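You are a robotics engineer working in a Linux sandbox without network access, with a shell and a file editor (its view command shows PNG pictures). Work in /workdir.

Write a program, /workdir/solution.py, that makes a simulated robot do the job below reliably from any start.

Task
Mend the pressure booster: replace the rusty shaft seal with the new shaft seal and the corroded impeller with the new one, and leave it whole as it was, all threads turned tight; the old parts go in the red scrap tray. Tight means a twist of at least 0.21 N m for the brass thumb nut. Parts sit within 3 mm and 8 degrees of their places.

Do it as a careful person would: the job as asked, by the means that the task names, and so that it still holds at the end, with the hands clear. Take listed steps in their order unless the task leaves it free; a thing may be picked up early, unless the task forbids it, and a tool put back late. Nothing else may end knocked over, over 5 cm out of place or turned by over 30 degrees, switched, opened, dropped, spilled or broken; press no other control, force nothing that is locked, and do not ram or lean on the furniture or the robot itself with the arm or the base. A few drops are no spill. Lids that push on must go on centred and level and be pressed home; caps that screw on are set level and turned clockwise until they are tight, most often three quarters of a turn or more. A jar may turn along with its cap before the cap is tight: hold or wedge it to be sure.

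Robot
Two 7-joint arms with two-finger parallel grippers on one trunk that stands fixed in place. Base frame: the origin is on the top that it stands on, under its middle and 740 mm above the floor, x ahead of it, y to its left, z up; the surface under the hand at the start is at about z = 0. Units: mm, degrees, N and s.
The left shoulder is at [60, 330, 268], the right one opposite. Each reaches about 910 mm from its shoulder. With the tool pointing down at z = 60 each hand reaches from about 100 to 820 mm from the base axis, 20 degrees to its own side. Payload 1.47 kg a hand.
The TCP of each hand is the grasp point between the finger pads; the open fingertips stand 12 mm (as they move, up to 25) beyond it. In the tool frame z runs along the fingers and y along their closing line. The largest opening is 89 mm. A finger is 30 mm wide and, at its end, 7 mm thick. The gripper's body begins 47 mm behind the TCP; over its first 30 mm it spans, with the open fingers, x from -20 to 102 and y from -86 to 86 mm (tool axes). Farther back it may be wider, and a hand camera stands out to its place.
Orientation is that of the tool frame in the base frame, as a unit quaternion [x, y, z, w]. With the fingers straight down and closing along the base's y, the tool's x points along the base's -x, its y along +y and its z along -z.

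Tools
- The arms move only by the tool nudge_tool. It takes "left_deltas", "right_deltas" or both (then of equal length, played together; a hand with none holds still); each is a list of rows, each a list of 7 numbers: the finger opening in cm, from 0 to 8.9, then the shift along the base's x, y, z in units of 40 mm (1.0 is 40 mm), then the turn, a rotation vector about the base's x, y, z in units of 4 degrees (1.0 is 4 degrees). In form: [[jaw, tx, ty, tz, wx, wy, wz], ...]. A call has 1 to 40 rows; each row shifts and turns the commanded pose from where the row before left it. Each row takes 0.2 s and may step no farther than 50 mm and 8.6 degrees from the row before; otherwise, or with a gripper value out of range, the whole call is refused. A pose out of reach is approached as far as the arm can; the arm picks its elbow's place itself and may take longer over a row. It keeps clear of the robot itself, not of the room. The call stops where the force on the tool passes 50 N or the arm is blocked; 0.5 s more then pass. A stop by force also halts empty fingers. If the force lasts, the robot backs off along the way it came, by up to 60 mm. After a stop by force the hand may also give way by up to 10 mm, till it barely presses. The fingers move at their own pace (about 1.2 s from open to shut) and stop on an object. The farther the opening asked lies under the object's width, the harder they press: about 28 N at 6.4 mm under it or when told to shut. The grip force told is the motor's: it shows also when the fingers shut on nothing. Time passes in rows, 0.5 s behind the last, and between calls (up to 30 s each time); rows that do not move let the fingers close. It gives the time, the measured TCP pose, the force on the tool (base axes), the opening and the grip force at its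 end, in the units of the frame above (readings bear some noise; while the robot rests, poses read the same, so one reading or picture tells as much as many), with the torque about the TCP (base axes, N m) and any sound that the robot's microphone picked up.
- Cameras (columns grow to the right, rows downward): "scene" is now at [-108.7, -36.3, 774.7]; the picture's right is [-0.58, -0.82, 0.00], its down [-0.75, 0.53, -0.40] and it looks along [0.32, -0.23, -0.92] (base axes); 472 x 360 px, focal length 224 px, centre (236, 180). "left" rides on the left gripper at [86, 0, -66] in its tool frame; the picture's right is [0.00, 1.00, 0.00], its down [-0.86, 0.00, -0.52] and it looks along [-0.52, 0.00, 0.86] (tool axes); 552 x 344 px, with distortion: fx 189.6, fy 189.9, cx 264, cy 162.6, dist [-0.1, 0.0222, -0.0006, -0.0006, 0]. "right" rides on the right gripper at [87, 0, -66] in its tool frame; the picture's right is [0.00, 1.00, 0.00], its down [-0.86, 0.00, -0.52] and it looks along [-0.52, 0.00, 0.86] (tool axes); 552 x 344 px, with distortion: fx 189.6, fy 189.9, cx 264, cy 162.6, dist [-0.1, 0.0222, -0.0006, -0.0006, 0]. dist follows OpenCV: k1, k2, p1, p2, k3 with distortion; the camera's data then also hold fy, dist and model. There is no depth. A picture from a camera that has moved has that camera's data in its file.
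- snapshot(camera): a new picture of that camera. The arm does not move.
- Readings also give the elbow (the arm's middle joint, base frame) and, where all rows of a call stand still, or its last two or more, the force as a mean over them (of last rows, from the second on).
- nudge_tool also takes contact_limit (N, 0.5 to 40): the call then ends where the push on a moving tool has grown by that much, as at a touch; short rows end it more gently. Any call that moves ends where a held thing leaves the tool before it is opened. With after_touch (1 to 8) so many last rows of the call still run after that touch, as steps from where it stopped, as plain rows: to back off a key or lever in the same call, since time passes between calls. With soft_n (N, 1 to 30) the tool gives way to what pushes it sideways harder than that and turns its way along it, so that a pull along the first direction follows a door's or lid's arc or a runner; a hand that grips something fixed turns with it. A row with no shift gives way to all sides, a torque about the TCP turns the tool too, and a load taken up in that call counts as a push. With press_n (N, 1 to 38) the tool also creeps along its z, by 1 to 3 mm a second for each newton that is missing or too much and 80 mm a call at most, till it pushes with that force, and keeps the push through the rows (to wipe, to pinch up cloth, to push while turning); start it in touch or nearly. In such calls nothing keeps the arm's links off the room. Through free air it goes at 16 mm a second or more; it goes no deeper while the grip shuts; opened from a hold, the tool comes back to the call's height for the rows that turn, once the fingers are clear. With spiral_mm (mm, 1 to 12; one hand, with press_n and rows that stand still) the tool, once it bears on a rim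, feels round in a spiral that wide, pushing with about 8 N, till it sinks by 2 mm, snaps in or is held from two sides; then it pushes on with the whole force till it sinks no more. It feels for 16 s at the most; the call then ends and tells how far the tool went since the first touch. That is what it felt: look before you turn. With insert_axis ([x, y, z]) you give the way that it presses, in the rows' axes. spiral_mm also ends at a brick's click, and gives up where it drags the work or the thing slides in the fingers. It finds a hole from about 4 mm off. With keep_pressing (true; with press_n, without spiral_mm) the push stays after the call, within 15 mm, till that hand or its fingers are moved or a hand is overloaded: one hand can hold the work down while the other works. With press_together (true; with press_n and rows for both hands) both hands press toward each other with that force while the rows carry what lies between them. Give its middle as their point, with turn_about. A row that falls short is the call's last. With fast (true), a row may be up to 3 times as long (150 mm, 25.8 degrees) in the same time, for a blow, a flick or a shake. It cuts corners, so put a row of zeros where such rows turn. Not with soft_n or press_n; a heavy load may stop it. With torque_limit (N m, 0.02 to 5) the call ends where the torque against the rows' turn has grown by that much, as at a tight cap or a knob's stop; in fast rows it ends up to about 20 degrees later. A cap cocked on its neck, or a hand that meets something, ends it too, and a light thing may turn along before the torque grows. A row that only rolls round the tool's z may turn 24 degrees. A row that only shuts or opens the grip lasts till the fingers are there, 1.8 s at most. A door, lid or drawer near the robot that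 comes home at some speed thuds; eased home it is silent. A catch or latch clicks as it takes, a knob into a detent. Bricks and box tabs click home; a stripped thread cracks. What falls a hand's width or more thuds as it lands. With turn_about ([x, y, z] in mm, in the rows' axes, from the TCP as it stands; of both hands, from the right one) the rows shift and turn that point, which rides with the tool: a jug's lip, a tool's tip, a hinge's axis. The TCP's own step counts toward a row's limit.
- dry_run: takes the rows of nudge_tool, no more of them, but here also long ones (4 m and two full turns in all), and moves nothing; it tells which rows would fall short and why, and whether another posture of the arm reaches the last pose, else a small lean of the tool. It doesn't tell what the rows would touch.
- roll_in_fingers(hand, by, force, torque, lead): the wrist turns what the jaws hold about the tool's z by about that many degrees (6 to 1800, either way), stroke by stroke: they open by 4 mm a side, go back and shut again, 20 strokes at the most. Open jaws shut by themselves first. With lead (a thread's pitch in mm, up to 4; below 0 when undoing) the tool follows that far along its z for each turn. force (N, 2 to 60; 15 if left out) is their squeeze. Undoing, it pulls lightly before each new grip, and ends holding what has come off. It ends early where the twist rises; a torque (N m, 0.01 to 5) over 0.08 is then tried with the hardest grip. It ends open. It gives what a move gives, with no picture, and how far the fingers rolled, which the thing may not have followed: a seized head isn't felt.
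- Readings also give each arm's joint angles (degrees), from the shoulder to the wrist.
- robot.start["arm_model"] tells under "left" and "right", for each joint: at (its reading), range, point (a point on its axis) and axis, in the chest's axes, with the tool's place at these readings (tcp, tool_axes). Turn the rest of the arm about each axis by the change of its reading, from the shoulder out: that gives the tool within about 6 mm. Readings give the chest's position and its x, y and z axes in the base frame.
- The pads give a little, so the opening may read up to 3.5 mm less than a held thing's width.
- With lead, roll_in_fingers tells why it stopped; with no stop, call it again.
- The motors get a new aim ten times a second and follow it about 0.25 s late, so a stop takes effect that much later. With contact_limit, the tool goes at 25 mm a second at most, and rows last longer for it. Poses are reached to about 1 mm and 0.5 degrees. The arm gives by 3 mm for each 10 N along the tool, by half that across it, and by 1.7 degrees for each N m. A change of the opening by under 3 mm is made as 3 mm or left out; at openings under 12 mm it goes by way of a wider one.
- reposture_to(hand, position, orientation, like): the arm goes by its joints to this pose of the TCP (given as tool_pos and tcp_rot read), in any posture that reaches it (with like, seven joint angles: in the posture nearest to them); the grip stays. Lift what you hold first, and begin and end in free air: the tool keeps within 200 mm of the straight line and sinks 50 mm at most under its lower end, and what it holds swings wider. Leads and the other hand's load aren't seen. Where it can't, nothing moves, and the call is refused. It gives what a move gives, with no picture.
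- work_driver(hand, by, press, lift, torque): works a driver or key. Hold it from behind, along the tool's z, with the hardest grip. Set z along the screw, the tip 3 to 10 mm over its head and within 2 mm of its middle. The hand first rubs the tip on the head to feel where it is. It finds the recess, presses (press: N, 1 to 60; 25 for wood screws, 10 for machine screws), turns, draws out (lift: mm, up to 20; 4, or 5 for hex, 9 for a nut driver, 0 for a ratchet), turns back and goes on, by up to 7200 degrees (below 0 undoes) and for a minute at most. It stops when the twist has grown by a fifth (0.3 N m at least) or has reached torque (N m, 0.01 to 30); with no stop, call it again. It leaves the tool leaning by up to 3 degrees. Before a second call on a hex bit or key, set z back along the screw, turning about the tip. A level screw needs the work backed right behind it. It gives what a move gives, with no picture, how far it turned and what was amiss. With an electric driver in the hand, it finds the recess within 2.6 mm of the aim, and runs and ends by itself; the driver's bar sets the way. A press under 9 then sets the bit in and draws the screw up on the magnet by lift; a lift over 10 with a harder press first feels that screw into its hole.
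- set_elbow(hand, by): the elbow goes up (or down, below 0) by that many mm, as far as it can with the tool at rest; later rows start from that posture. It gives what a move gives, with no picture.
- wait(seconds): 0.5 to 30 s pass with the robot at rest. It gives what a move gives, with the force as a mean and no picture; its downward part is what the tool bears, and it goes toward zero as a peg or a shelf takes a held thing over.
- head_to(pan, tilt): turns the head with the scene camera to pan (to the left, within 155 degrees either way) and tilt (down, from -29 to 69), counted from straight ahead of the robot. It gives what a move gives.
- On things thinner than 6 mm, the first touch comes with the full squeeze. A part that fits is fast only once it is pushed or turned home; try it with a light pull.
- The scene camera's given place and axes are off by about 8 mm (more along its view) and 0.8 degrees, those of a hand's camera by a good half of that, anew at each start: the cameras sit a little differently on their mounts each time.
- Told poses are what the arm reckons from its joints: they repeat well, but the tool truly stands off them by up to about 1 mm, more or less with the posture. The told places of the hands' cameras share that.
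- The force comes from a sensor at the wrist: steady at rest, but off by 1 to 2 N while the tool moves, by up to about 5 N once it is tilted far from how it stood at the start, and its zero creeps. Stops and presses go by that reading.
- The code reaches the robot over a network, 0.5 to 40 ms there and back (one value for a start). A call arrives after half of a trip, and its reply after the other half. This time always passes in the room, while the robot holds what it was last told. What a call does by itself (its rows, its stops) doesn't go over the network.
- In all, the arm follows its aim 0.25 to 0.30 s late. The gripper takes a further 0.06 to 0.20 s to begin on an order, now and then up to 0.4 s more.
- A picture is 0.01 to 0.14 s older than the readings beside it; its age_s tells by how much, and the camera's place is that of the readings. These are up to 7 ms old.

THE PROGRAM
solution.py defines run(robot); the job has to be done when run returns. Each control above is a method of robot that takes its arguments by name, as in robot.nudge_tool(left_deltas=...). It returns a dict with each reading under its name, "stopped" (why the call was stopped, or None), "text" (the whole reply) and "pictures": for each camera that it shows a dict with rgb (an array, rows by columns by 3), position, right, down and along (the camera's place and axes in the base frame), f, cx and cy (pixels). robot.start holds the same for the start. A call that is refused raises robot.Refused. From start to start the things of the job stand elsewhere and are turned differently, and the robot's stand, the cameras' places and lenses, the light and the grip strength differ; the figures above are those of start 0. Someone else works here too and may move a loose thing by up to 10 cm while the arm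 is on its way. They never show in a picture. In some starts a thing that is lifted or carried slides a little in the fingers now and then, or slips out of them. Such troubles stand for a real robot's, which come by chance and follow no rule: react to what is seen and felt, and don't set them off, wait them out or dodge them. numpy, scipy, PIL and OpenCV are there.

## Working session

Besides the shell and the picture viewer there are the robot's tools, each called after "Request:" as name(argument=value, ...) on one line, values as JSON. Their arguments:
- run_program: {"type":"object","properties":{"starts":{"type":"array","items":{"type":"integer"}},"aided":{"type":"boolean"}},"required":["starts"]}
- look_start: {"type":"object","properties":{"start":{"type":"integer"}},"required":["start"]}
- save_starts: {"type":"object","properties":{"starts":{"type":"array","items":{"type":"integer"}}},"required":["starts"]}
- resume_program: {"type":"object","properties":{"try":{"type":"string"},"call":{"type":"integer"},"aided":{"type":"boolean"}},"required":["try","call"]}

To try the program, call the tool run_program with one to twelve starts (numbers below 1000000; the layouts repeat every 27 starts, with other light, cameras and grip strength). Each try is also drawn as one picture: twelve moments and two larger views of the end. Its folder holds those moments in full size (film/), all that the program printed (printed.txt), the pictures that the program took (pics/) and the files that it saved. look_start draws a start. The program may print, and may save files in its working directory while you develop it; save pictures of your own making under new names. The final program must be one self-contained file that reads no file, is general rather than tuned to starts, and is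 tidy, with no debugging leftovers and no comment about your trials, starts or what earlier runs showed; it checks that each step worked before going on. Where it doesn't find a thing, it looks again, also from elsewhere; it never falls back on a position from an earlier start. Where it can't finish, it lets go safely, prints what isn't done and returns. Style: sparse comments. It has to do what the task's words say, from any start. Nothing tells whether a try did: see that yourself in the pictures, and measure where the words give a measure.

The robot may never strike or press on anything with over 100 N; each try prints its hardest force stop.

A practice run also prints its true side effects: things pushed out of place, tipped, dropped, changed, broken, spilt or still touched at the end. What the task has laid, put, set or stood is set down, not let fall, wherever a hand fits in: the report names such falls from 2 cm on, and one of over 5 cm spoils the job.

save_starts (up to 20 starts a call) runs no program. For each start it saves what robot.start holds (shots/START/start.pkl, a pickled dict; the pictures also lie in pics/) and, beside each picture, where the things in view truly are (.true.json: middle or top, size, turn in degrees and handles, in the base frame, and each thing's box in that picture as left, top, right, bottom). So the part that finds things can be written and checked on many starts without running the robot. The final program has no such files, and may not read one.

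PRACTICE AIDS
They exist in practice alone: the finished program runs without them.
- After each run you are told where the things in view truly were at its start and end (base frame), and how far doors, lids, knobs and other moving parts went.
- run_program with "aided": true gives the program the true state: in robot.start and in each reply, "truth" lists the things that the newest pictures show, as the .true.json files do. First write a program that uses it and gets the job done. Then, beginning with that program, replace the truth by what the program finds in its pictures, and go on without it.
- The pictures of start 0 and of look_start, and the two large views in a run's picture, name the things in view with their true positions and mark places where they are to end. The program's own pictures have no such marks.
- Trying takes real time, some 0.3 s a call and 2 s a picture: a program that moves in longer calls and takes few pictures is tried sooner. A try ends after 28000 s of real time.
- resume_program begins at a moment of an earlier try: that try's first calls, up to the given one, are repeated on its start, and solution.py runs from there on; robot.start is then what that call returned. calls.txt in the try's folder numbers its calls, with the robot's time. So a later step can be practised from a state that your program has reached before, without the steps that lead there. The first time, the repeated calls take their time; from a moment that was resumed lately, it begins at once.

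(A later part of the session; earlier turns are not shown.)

Request:
run_program(starts=[34707,24041,65365,14927,58041,63750,70587,55674,4470,54682,72481,9082])

```text
start 34707: the program ran to its end; ended at 1037 s after 418 calls; force stops 0; side effects: none; picture: runs/047_start34707/film.png
truly, at the start (base frame, mm): new shaft seal middle [231.0, -159.0, 11.0], turned -76.0 degrees; new impeller middle [126.0, 21.0, 10.0], turned -40.0 degrees; booster casing middle [97.0, -170.0, 152.0], turned -90.0 degrees; brass thumb nut middle [160.0, -170.0, 172.0], turned -90.0 degrees; brass thumb nut middle [70.0, -115.0, 172.0], turned -90.0 degrees; brass thumb nut middle [70.0, -225.0, 172.0], turned -90.0 degrees; pump scrap top [17.0, -528.0, 4.0], turned -121.0 degrees; booster leaflet middle [427.0, 71.0, 133.0], turned -83.0 degrees; blue float middle [328.0, -390.0, 21.0], turned -79.0 degrees
truly, at the end (base frame, mm): new shaft seal middle [98.0, -170.0, 128.0], turned -131.0 degrees; booster casing middle [97.0, -170.0, 152.0], turned -90.0 degrees; brass thumb nut middle [160.0, -170.0, 172.0], turned 163.0 degrees; brass thumb nut middle [70.0, -115.0, 172.0], turned 140.0 degrees; brass thumb nut middle [70.0, -225.0, 172.0], turned 102.0 degrees; rusty shaft seal middle [-21.0, -502.0, 15.0], turned -123.0 degrees; corroded impeller middle [48.0, -550.0, 14.0], turned 110.0 degrees; pump scrap top [17.0, -528.0, 4.0], turned -121.0 degrees
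The pressure booster is mended.

start 24041: the program ran to its end; ended at 1004 s after 415 calls; force stops 0; side effects: none; picture: runs/047_start24041/film.png
truly, at the start (base frame, mm): new shaft seal middle [270.0, -84.0, 11.0], turned -178.0 degrees; new impeller middle [79.0, 91.0, 10.0], turned 10.0 degrees; booster casing middle [97.0, -170.0, 152.0], turned -90.0 degrees; brass thumb nut middle [160.0, -170.0, 172.0], turned -90.0 degrees; brass thumb nut middle [70.0, -115.0, 172.0], turned -90.0 degrees; brass thumb nut middle [70.0, -225.0, 172.0], turned -90.0 degrees; pump scrap top [22.0, -500.0, 4.0], turned -59.0 degrees; booster leaflet middle [422.0, 76.0, 133.0], turned -83.0 degrees; blue float middle [328.0, -390.0, 21.0], turned -79.0 degrees; blue nozzle strip middle [428.0, -250.0, 8.0], turned -92.0 degrees
truly, at the end (base frame, mm): new shaft seal middle [98.0, -170.0, 128.0], turned -118.0 degrees; booster casing middle [97.0, -170.0, 152.0], turned -90.0 degrees; brass thumb nut middle [160.0, -170.0, 172.0], turned 164.0 degrees; brass thumb nut middle [70.0, -115.0, 172.0], turned 145.0 degrees; brass thumb nut middle [70.0, -225.0, 172.0], turned 66.0 degrees; rusty shaft seal middle [66.0, -475.0, 15.0], turned 13.0 degrees; corroded impeller middle [-2.0, -516.0, 14.0], turned 70.0 degrees; pump scrap top [22.0, -500.0, 4.0], turned -59.0 degrees
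The pressure booster is mended.

start 65365: the program ran to its end; ended at 965 s after 399 calls; force stops 0; side effects: none; picture: runs/047_start65365/film.png
truly, at the start (base frame, mm): new shaft seal middle [110.0, 28.0, 11.0], turned -35.0 degrees; new impeller middle [3.0, 123.0, 10.0], turned 167.0 degrees; booster casing middle [147.0, -120.0, 152.0], turned -90.0 degrees; brass thumb nut middle [210.0, -120.0, 172.0], turned -90.0 degrees; brass thumb nut middle [120.0, -65.0, 172.0], turned -90.0 degrees; brass thumb nut middle [120.0, -175.0, 172.0], turned -90.0 degrees; pump scrap top [137.0, -476.0, 4.0], turned -97.0 degrees; blue float middle [378.0, -340.0, 21.0], turned -79.0 degrees; booster leaflet middle [393.0, 152.0, 133.0], turned -85.0 degrees; grey nozzle strip middle [378.0, -620.0, 8.0], turned -76.0 degrees; red scrap tray middle [137.0, -476.0, 14.0], turned -97.0 degrees; blue nozzle strip middle [478.0, -200.0, 8.0], turned -92.0 degrees
truly, at the end (base frame, mm): booster casing middle [147.0, -121.0, 152.0], turned -90.0 degrees; brass thumb nut middle [210.0, -120.0, 172.0], turned 144.0 degrees; brass thumb nut middle [120.0, -65.0, 172.0], turned 180.0 degrees; brass thumb nut middle [120.0, -175.0, 172.0], turned 172.0 degrees; rusty shaft seal middle [89.0, -473.0, 15.0], turned 74.0 degrees; corroded impeller middle [170.0, -492.0, 14.0], turned 120.0 degrees; pump scrap top [137.0, -476.0, 4.0], turned -97.0 degrees
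The pressure booster is mended.

start 14927: the program ran to its end; ended at 1117 s after 460 calls; force stops 0; side effects: none; picture: runs/047_start14927/film.png
truly, at the start (base frame, mm): new shaft seal middle [217.0, 296.0, 11.0], turned 81.0 degrees; new impeller middle [97.0, 479.0, 10.0], turned -10.0 degrees; booster casing middle [147.0, 180.0, 152.0], turned -90.0 degrees; brass thumb nut middle [210.0, 180.0, 172.0], turned -90.0 degrees; brass thumb nut middle [120.0, 235.0, 172.0], turned -90.0 degrees; brass thumb nut middle [120.0, 125.0, 172.0], turned -90.0 degrees; pump scrap top [192.0, -95.0, 4.0], turned -95.0 degrees; booster leaflet middle [470.0, 435.0, 133.0], turned -91.0 degrees; blue float middle [378.0, -40.0, 21.0], turned -79.0 degrees; blue nozzle strip middle [478.0, 100.0, 8.0], turned -92.0 degrees; red scrap tray middle [192.0, -95.0, 14.0], turned -95.0 degrees
truly, at the end (base frame, mm): booster casing middle [146.0, 180.0, 152.0], turned -90.0 degrees; brass thumb nut middle [210.0, 180.0, 172.0], turned 134.0 degrees; brass thumb nut middle [120.0, 235.0, 172.0], turned -88.0 degrees; brass thumb nut middle [120.0, 125.0, 172.0], turned 162.0 degrees; rusty shaft seal middle [145.0, -89.0, 15.0], turned 20.0 degrees; corroded impeller middle [225.0, -98.0, 14.0], turned -70.0 degrees; pump scrap top [192.0, -95.0, 4.0], turned -95.0 degrees; booster leaflet middle [470.0, 435.0, 133.0], turned -91.0 degrees
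While taking the nuts off: the arm fell short.
The pressure booster is mended.

start 58041: the program ran to its end; ended at 2915 s after 1065 calls; force stops 0; side effects: pump seal on the floor; picture: runs/047_start58041/film.png
truly, at the start (base frame, mm): new shaft seal middle [198.0, 363.0, 11.0], turned 67.0 degrees; new impeller middle [293.0, 111.0, 10.0], turned -3.0 degrees; booster casing middle [147.0, 180.0, 152.0], turned -90.0 degrees; brass thumb nut middle [210.0, 180.0, 172.0], turned -90.0 degrees; brass thumb nut middle [120.0, 235.0, 172.0], turned -90.0 degrees; brass thumb nut middle [120.0, 125.0, 172.0], turned -90.0 degrees; pump scrap top [231.0, -182.0, 4.0], turned -77.0 degrees; booster leaflet middle [360.0, 529.0, 133.0], turned -88.0 degrees; blue float middle [378.0, -40.0, 21.0], turned -79.0 degrees; blue nozzle strip middle [478.0, 100.0, 8.0], turned -92.0 degrees; red scrap tray middle [231.0, -182.0, 14.0], turned -77.0 degrees
truly, at the end (base frame, mm): new impeller middle [293.0, 111.0, 10.0], turned -3.0 degrees; brass thumb nut middle [182.0, 21.0, 8.0], turned 138.0 degrees; brass thumb nut middle [312.0, 221.0, 8.0], turned -141.0 degrees; brass thumb nut middle [262.0, 6.0, 8.0], turned -166.0 degrees; rusty shaft seal middle [279.0, -170.0, 15.0], turned -25.0 degrees; corroded impeller middle [201.0, -190.0, 14.0], turned -70.0 degrees; pump scrap top [231.0, -182.0, 4.0], turned -77.0 degrees
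While fitting the new seal: the top of the new seal is -21 mm off its height.
While fitting the new seal: there is no room for the hand at the new seal.
While fitting the new seal: the new seal was not found.
While fitting the new seal: the fingers did not get the new seal.
While fitting the new seal: there is no room for the hand at the new seal.
While fitting the new seal: the new seal was not found.
While fitting the new seal: the fingers did not get the new seal.
While fitting the new seal: the new seal was not found.
While fitting the new seal: the new seal was not found.
While fitting the new seal: the new seal was not found.
Not done: fitting the new seal and all that follows it.

start 63750: the program ran to its end; ended at 1077 s after 440 calls; force stops 0; side effects: none; picture: runs/047_start63750/film.png
truly, at the start (base frame, mm): new shaft seal middle [259.0, -124.0, 11.0], turned -175.0 degrees; new impeller middle [103.0, -147.0, 10.0], turned 134.0 degrees; booster casing middle [103.0, 170.0, 152.0], turned 90.0 degrees; brass thumb nut middle [40.0, 170.0, 172.0], turned 90.0 degrees; brass thumb nut middle [130.0, 115.0, 172.0], turned 90.0 degrees; brass thumb nut middle [130.0, 225.0, 172.0], turned 90.0 degrees; pump scrap top [11.0, 494.0, 4.0], turned 88.0 degrees
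truly, at the end (base frame, mm): booster casing middle [103.0, 171.0, 152.0], turned 90.0 degrees; brass thumb nut middle [40.0, 170.0, 172.0], turned -35.0 degrees; brass thumb nut middle [130.0, 115.0, 172.0], turned -13.0 degrees; brass thumb nut middle [130.0, 225.0, 172.0], turned -163.0 degrees; rusty shaft seal middle [57.0, 520.0, 15.0], turned -94.0 degrees
The pressure booster is mended.

start 70587: the program ran to its end; ended at 1201 s after 480 calls; force stops 0; side effects: none; picture: runs/047_start70587/film.png
truly, at the start (base frame, mm): new shaft seal middle [111.0, 24.0, 11.0], turned 146.0 degrees; new impeller middle [218.0, 412.0, 10.0], turned 73.0 degrees; booster casing middle [147.0, 180.0, 152.0], turned -90.0 degrees; brass thumb nut middle [210.0, 180.0, 172.0], turned -90.0 degrees; brass thumb nut middle [120.0, 235.0, 172.0], turned -90.0 degrees; brass thumb nut middle [120.0, 125.0, 172.0], turned -90.0 degrees; pump scrap top [220.0, -205.0, 4.0], turned -89.0 degrees; booster leaflet middle [432.0, 448.0, 133.0], turned -74.0 degrees; blue float middle [378.0, -40.0, 21.0], turned -79.0 degrees; blue nozzle strip middle [478.0, 100.0, 8.0], turned -92.0 degrees
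truly, at the end (base frame, mm): booster casing middle [147.0, 180.0, 152.0], turned -90.0 degrees; brass thumb nut middle [210.0, 180.0, 172.0], turned 151.0 degrees; brass thumb nut middle [120.0, 235.0, 172.0], turned 97.0 degrees; brass thumb nut middle [120.0, 125.0, 172.0], turned 169.0 degrees; rusty shaft seal middle [272.0, -204.0, 15.0], turned -35.0 degrees; corroded impeller middle [188.0, -204.0, 14.0], turned -20.0 degrees; pump scrap top [220.0, -205.0, 4.0], turned -89.0 degrees; booster leaflet middle [432.0, 448.0, 133.0], turned -74.0 degrees
While fitting the new seal: the fingers did not get the new seal.
The pressure booster is mended.

start 55674: the program ran to its end; ended at 962 s after 411 calls; force stops 0; side effects: none; picture: runs/047_start55674/film.png
truly, at the start (base frame, mm): new shaft seal middle [71.0, 56.0, 11.0], turned 44.0 degrees; new impeller middle [201.0, 73.0, 10.0], turned 143.0 degrees; booster casing middle [147.0, -120.0, 152.0], turned -90.0 degrees; brass thumb nut middle [210.0, -120.0, 172.0], turned -90.0 degrees; brass thumb nut middle [120.0, -65.0, 172.0], turned -90.0 degrees; brass thumb nut middle [120.0, -175.0, 172.0], turned -90.0 degrees; booster leaflet middle [438.0, 147.0, 133.0], turned -81.0 degrees; blue nozzle strip middle [478.0, -200.0, 8.0], turned -92.0 degrees; blue float middle [378.0, -340.0, 21.0], turned -79.0 degrees; grey nozzle strip middle [378.0, -620.0, 8.0], turned -76.0 degrees
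truly, at the end (base frame, mm): new impeller middle [148.0, -120.0, 149.0], turned 90.0 degrees; booster casing middle [146.0, -121.0, 152.0], turned -90.0 degrees; brass thumb nut middle [210.0, -120.0, 172.0], turned 161.0 degrees; brass thumb nut middle [120.0, -65.0, 172.0], turned -177.0 degrees; brass thumb nut middle [120.0, -175.0, 172.0], turned 172.0 degrees; rusty shaft seal middle [209.0, -516.0, 15.0], turned -155.0 degrees; corroded impeller middle [128.0, -516.0, 14.0], turned 110.0 degrees; pump scrap top [160.0, -513.0, 4.0], turned -91.0 degrees
The pressure booster is mended.

start 4470: the program ran to its end; ended at 993 s after 418 calls; force stops 0; side effects: none; picture: runs/047_start4470/film.png
truly, at the start (base frame, mm): new shaft seal middle [270.0, -75.0, 11.0], turned 172.0 degrees; new impeller middle [184.0, -273.0, 10.0], turned 67.0 degrees; booster casing middle [153.0, -80.0, 152.0], turned 90.0 degrees; brass thumb nut middle [90.0, -80.0, 172.0], turned 90.0 degrees; brass thumb nut middle [180.0, -135.0, 172.0], turned 90.0 degrees; brass thumb nut middle [180.0, -25.0, 172.0], turned 90.0 degrees; pump scrap top [144.0, 152.0, 4.0], turned 99.0 degrees
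truly, at the end (base frame, mm): new shaft seal middle [152.0, -80.0, 128.0], turned -156.0 degrees; booster casing middle [153.0, -80.0, 152.0], turned 90.0 degrees; brass thumb nut middle [90.0, -80.0, 172.0], turned -37.0 degrees; brass thumb nut middle [180.0, -135.0, 172.0], turned -18.0 degrees; brass thumb nut middle [180.0, -25.0, 172.0], turned -10.0 degrees; rusty shaft seal middle [96.0, 144.0, 15.0], turned 25.0 degrees; corroded impeller middle [173.0, 159.0, 14.0], turned 80.0 degrees; pump scrap top [144.0, 152.0, 4.0], turned 99.0 degrees
The pressure booster is mended.

start 54682: the program ran to its end; ended at 1063 s after 429 calls; force stops 0; side effects: none; picture: runs/047_start54682/film.png
truly, at the start (base frame, mm): new shaft seal middle [219.0, -92.0, 11.0], turned -173.0 degrees; new impeller middle [108.0, 12.0, 10.0], turned -1.0 degrees; booster casing middle [97.0, -170.0, 152.0], turned -90.0 degrees; brass thumb nut middle [160.0, -170.0, 172.0], turned -90.0 degrees; brass thumb nut middle [70.0, -115.0, 172.0], turned -90.0 degrees; brass thumb nut middle [70.0, -225.0, 172.0], turned -90.0 degrees; pump scrap top [50.0, -569.0, 4.0], turned -104.0 degrees; booster leaflet middle [377.0, 84.0, 133.0], turned -92.0 degrees; blue float middle [328.0, -390.0, 21.0], turned -79.0 degrees; grey nozzle strip middle [328.0, -670.0, 8.0], turned -76.0 degrees; blue nozzle strip middle [428.0, -250.0, 8.0], turned -92.0 degrees
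truly, at the end (base frame, mm): new shaft seal middle [98.0, -170.0, 128.0], turned -97.0 degrees; new impeller middle [98.0, -170.0, 149.0], turned 90.0 degrees; booster casing middle [97.0, -170.0, 152.0], turned -90.0 degrees; brass thumb nut middle [160.0, -170.0, 172.0], turned 165.0 degrees; brass thumb nut middle [70.0, -115.0, 172.0], turned 147.0 degrees; brass thumb nut middle [70.0, -225.0, 172.0], turned 53.0 degrees; rusty shaft seal middle [4.0, -559.0, 15.0], turned 125.0 degrees; corroded impeller middle [82.0, -579.0, 14.0], turned 90.0 degrees; pump scrap top [50.0, -569.0, 4.0], turned -104.0 degrees
The pressure booster is mended.

start 72481: the program ran to its end; ended at 1096 s after 447 calls; force stops 0; side effects: none; picture: runs/047_start72481/film.png
truly, at the start (base frame, mm): new shaft seal middle [265.0, -6.0, 11.0], turned 75.0 degrees; new impeller middle [187.0, 125.0, 10.0], turned -143.0 degrees; booster casing middle [147.0, -120.0, 152.0], turned -90.0 degrees; brass thumb nut middle [210.0, -120.0, 172.0], turned -90.0 degrees; brass thumb nut middle [120.0, -65.0, 172.0], turned -90.0 degrees; brass thumb nut middle [120.0, -175.0, 172.0], turned -90.0 degrees; pump scrap top [50.0, -514.0, 4.0], turned -101.0 degrees; grey nozzle strip middle [378.0, -620.0, 8.0], turned -76.0 degrees; booster leaflet middle [406.0, 139.0, 133.0], turned -89.0 degrees; blue float middle [378.0, -340.0, 21.0], turned -79.0 degrees
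truly, at the end (base frame, mm): new shaft seal middle [148.0, -120.0, 128.0], turned 96.0 degrees; new impeller middle [148.0, -120.0, 149.0], turned -90.0 degrees; booster casing middle [147.0, -120.0, 152.0], turned -90.0 degrees; brass thumb nut middle [210.0, -120.0, 172.0], turned 162.0 degrees; brass thumb nut middle [120.0, -65.0, 172.0], turned -178.0 degrees; brass thumb nut middle [120.0, -175.0, 172.0], turned 171.0 degrees; rusty shaft seal middle [2.0, -508.0, 15.0], turned 105.0 degrees; corroded impeller middle [81.0, -525.0, 14.0], turned 100.0 degrees; pump scrap top [50.0, -514.0, 4.0], turned -101.0 degrees
While scrapping the rusty seal: the rusty seal slipped out of the fingers.
While fitting the new impeller: the fingers did not get the new impeller.
The pressure booster is mended.

start 9082: the program ran to its end; ended at 953 s after 398 calls; force stops 0; side effects: none; picture: runs/047_start9082/film.png
truly, at the start (base frame, mm): new impeller middle [185.0, 225.0, 10.0], turned 136.0 degrees; booster casing middle [147.0, -120.0, 152.0], turned -90.0 degrees; brass thumb nut middle [210.0, -120.0, 172.0], turned -90.0 degrees; brass thumb nut middle [120.0, -65.0, 172.0], turned -90.0 degrees; brass thumb nut middle [120.0, -175.0, 172.0], turned -90.0 degrees; pump scrap top [58.0, -512.0, 4.0], turned -90.0 degrees; booster leaflet middle [415.0, 142.0, 133.0], turned -79.0 degrees; grey nozzle strip middle [378.0, -620.0, 8.0], turned -76.0 degrees; blue float middle [378.0, -340.0, 21.0], turned -79.0 degrees
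truly, at the end (base frame, mm): new impeller middle [148.0, -120.0, 149.0], turned -90.0 degrees; booster casing middle [147.0, -120.0, 152.0], turned -90.0 degrees; brass thumb nut middle [210.0, -120.0, 172.0], turned 158.0 degrees; brass thumb nut middle [120.0, -65.0, 172.0], turned 179.0 degrees; brass thumb nut middle [120.0, -175.0, 172.0], turned 171.0 degrees; rusty shaft seal middle [107.0, -513.0, 15.0], turned -82.0 degrees; corroded impeller middle [26.0, -524.0, 14.0], turned 80.0 degrees; pump scrap top [58.0, -512.0, 4.0], turned -90.0 degrees
The pressure booster is mended.
```

```bash
cd /workdir; md5sum solution.py; wc -l solution.py src/*.py; ls runs | tail -15; ls runs/047_start58041 runs/047_start58041/pics | head -120; cat runs/047_start58041/printed.txt
```

```text
71ac39c3ccff8219c3b054c9a3136dee  solution.py
  1473 solution.py
    68 src/a_head.py
    77 src/b_arm.py
   136 src/c_room.py
   119 src/d_view.py
   177 src/e_shapes.py
   130 src/f_driver.py
   309 src/g_bench.py
   457 src/h_job.py
  2946 total
045_start260
045_start269
046_start269
047_start14927
047_start24041
047_start34707
047_start4470
047_start54682
047_start55674
047_start58041
047_start63750
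047_start65365
047_start70587
047_start72481
047_start9082
runs/047_start58041:
calls.txt
film
film.png
pics
printed.txt
solution.py

runs/047_start58041/pics:
000_left.json
000_left.png
000_right.json
000_right.png
000_scene.json
000_scene.png
006_left.json
006_left.png
008_left.json
008_left.png
011_left.json
011_left.png
013_left.json
013_left.png
016_left.json
016_left.png
018_left.json
018_left.png
021_left.json
021_left.png
023_left.json
023_left.png
025_left.json
025_left.png
028_left.json
028_left.png
069_left.json
069_left.png
1005_left.json
1005_left.png
1010_left.json
1010_left.png
1018_left.json
1018_left.png
1023_left.json
1023_left.png
1030_left.json
1030_left.png
1037_left.json
1037_left.png
1044_left.json
1044_left.png
1050_left.json
1050_left.png
1052_left.json
1052_left.png
1054_left.json
1054_left.png
1056_left.json
1056_left.png
1058_left.json
1058_left.png
1060_left.json
1060_left.png
1065_left.json
1065_left.png
1067_left.json
1067_left.png
1071_left.json
1071_left.png
1073_left.json
1073_left.png
1075_left.json
1075_left.png
1081_left.json
1081_left.png
1086_left.json
1086_left.png
1093_left.json
1093_left.png
1098_left.json
1098_left.png
1103_left.json
1103_left.png
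1109_left.json
1109_left.png
1116_left.json
1116_left.png
1129_left.json
1129_left.png
1134_left.json
1134_left.png
137_left.json
137_left.png
174_left.json
174_left.png
196_left.json
196_left.png
214_left.json
214_left.png
217_left.json
217_left.png
223_left.json
223_left.png
236_left.json
236_left.png
239_left.json
239_left.png
246_left.json
246_left.png
255_left.json
255_left.png
265_left.json
265_left.png
276_left.json
276_left.png
286_left.json
286_left.png
301_left.json
301_left.png
303_left.json
While fitting the new seal: the top of the new seal is -21 mm off its height.
While fitting the new seal: there is no room for the hand at the new seal.
While fitting the new seal: the new seal was not found.
While fitting the new seal: the fingers did not get the new seal.
While fitting the new seal: there is no room for the hand at the new seal.
While fitting the new seal: the new seal was not found.
While fitting the new seal: the fingers did not get the new seal.
While fitting the new seal: the new seal was not found.
While fitting the new seal: the new seal was not found.
While fitting the new seal: the new seal was not found.
Not done: fitting the new seal and all that follows it.
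```

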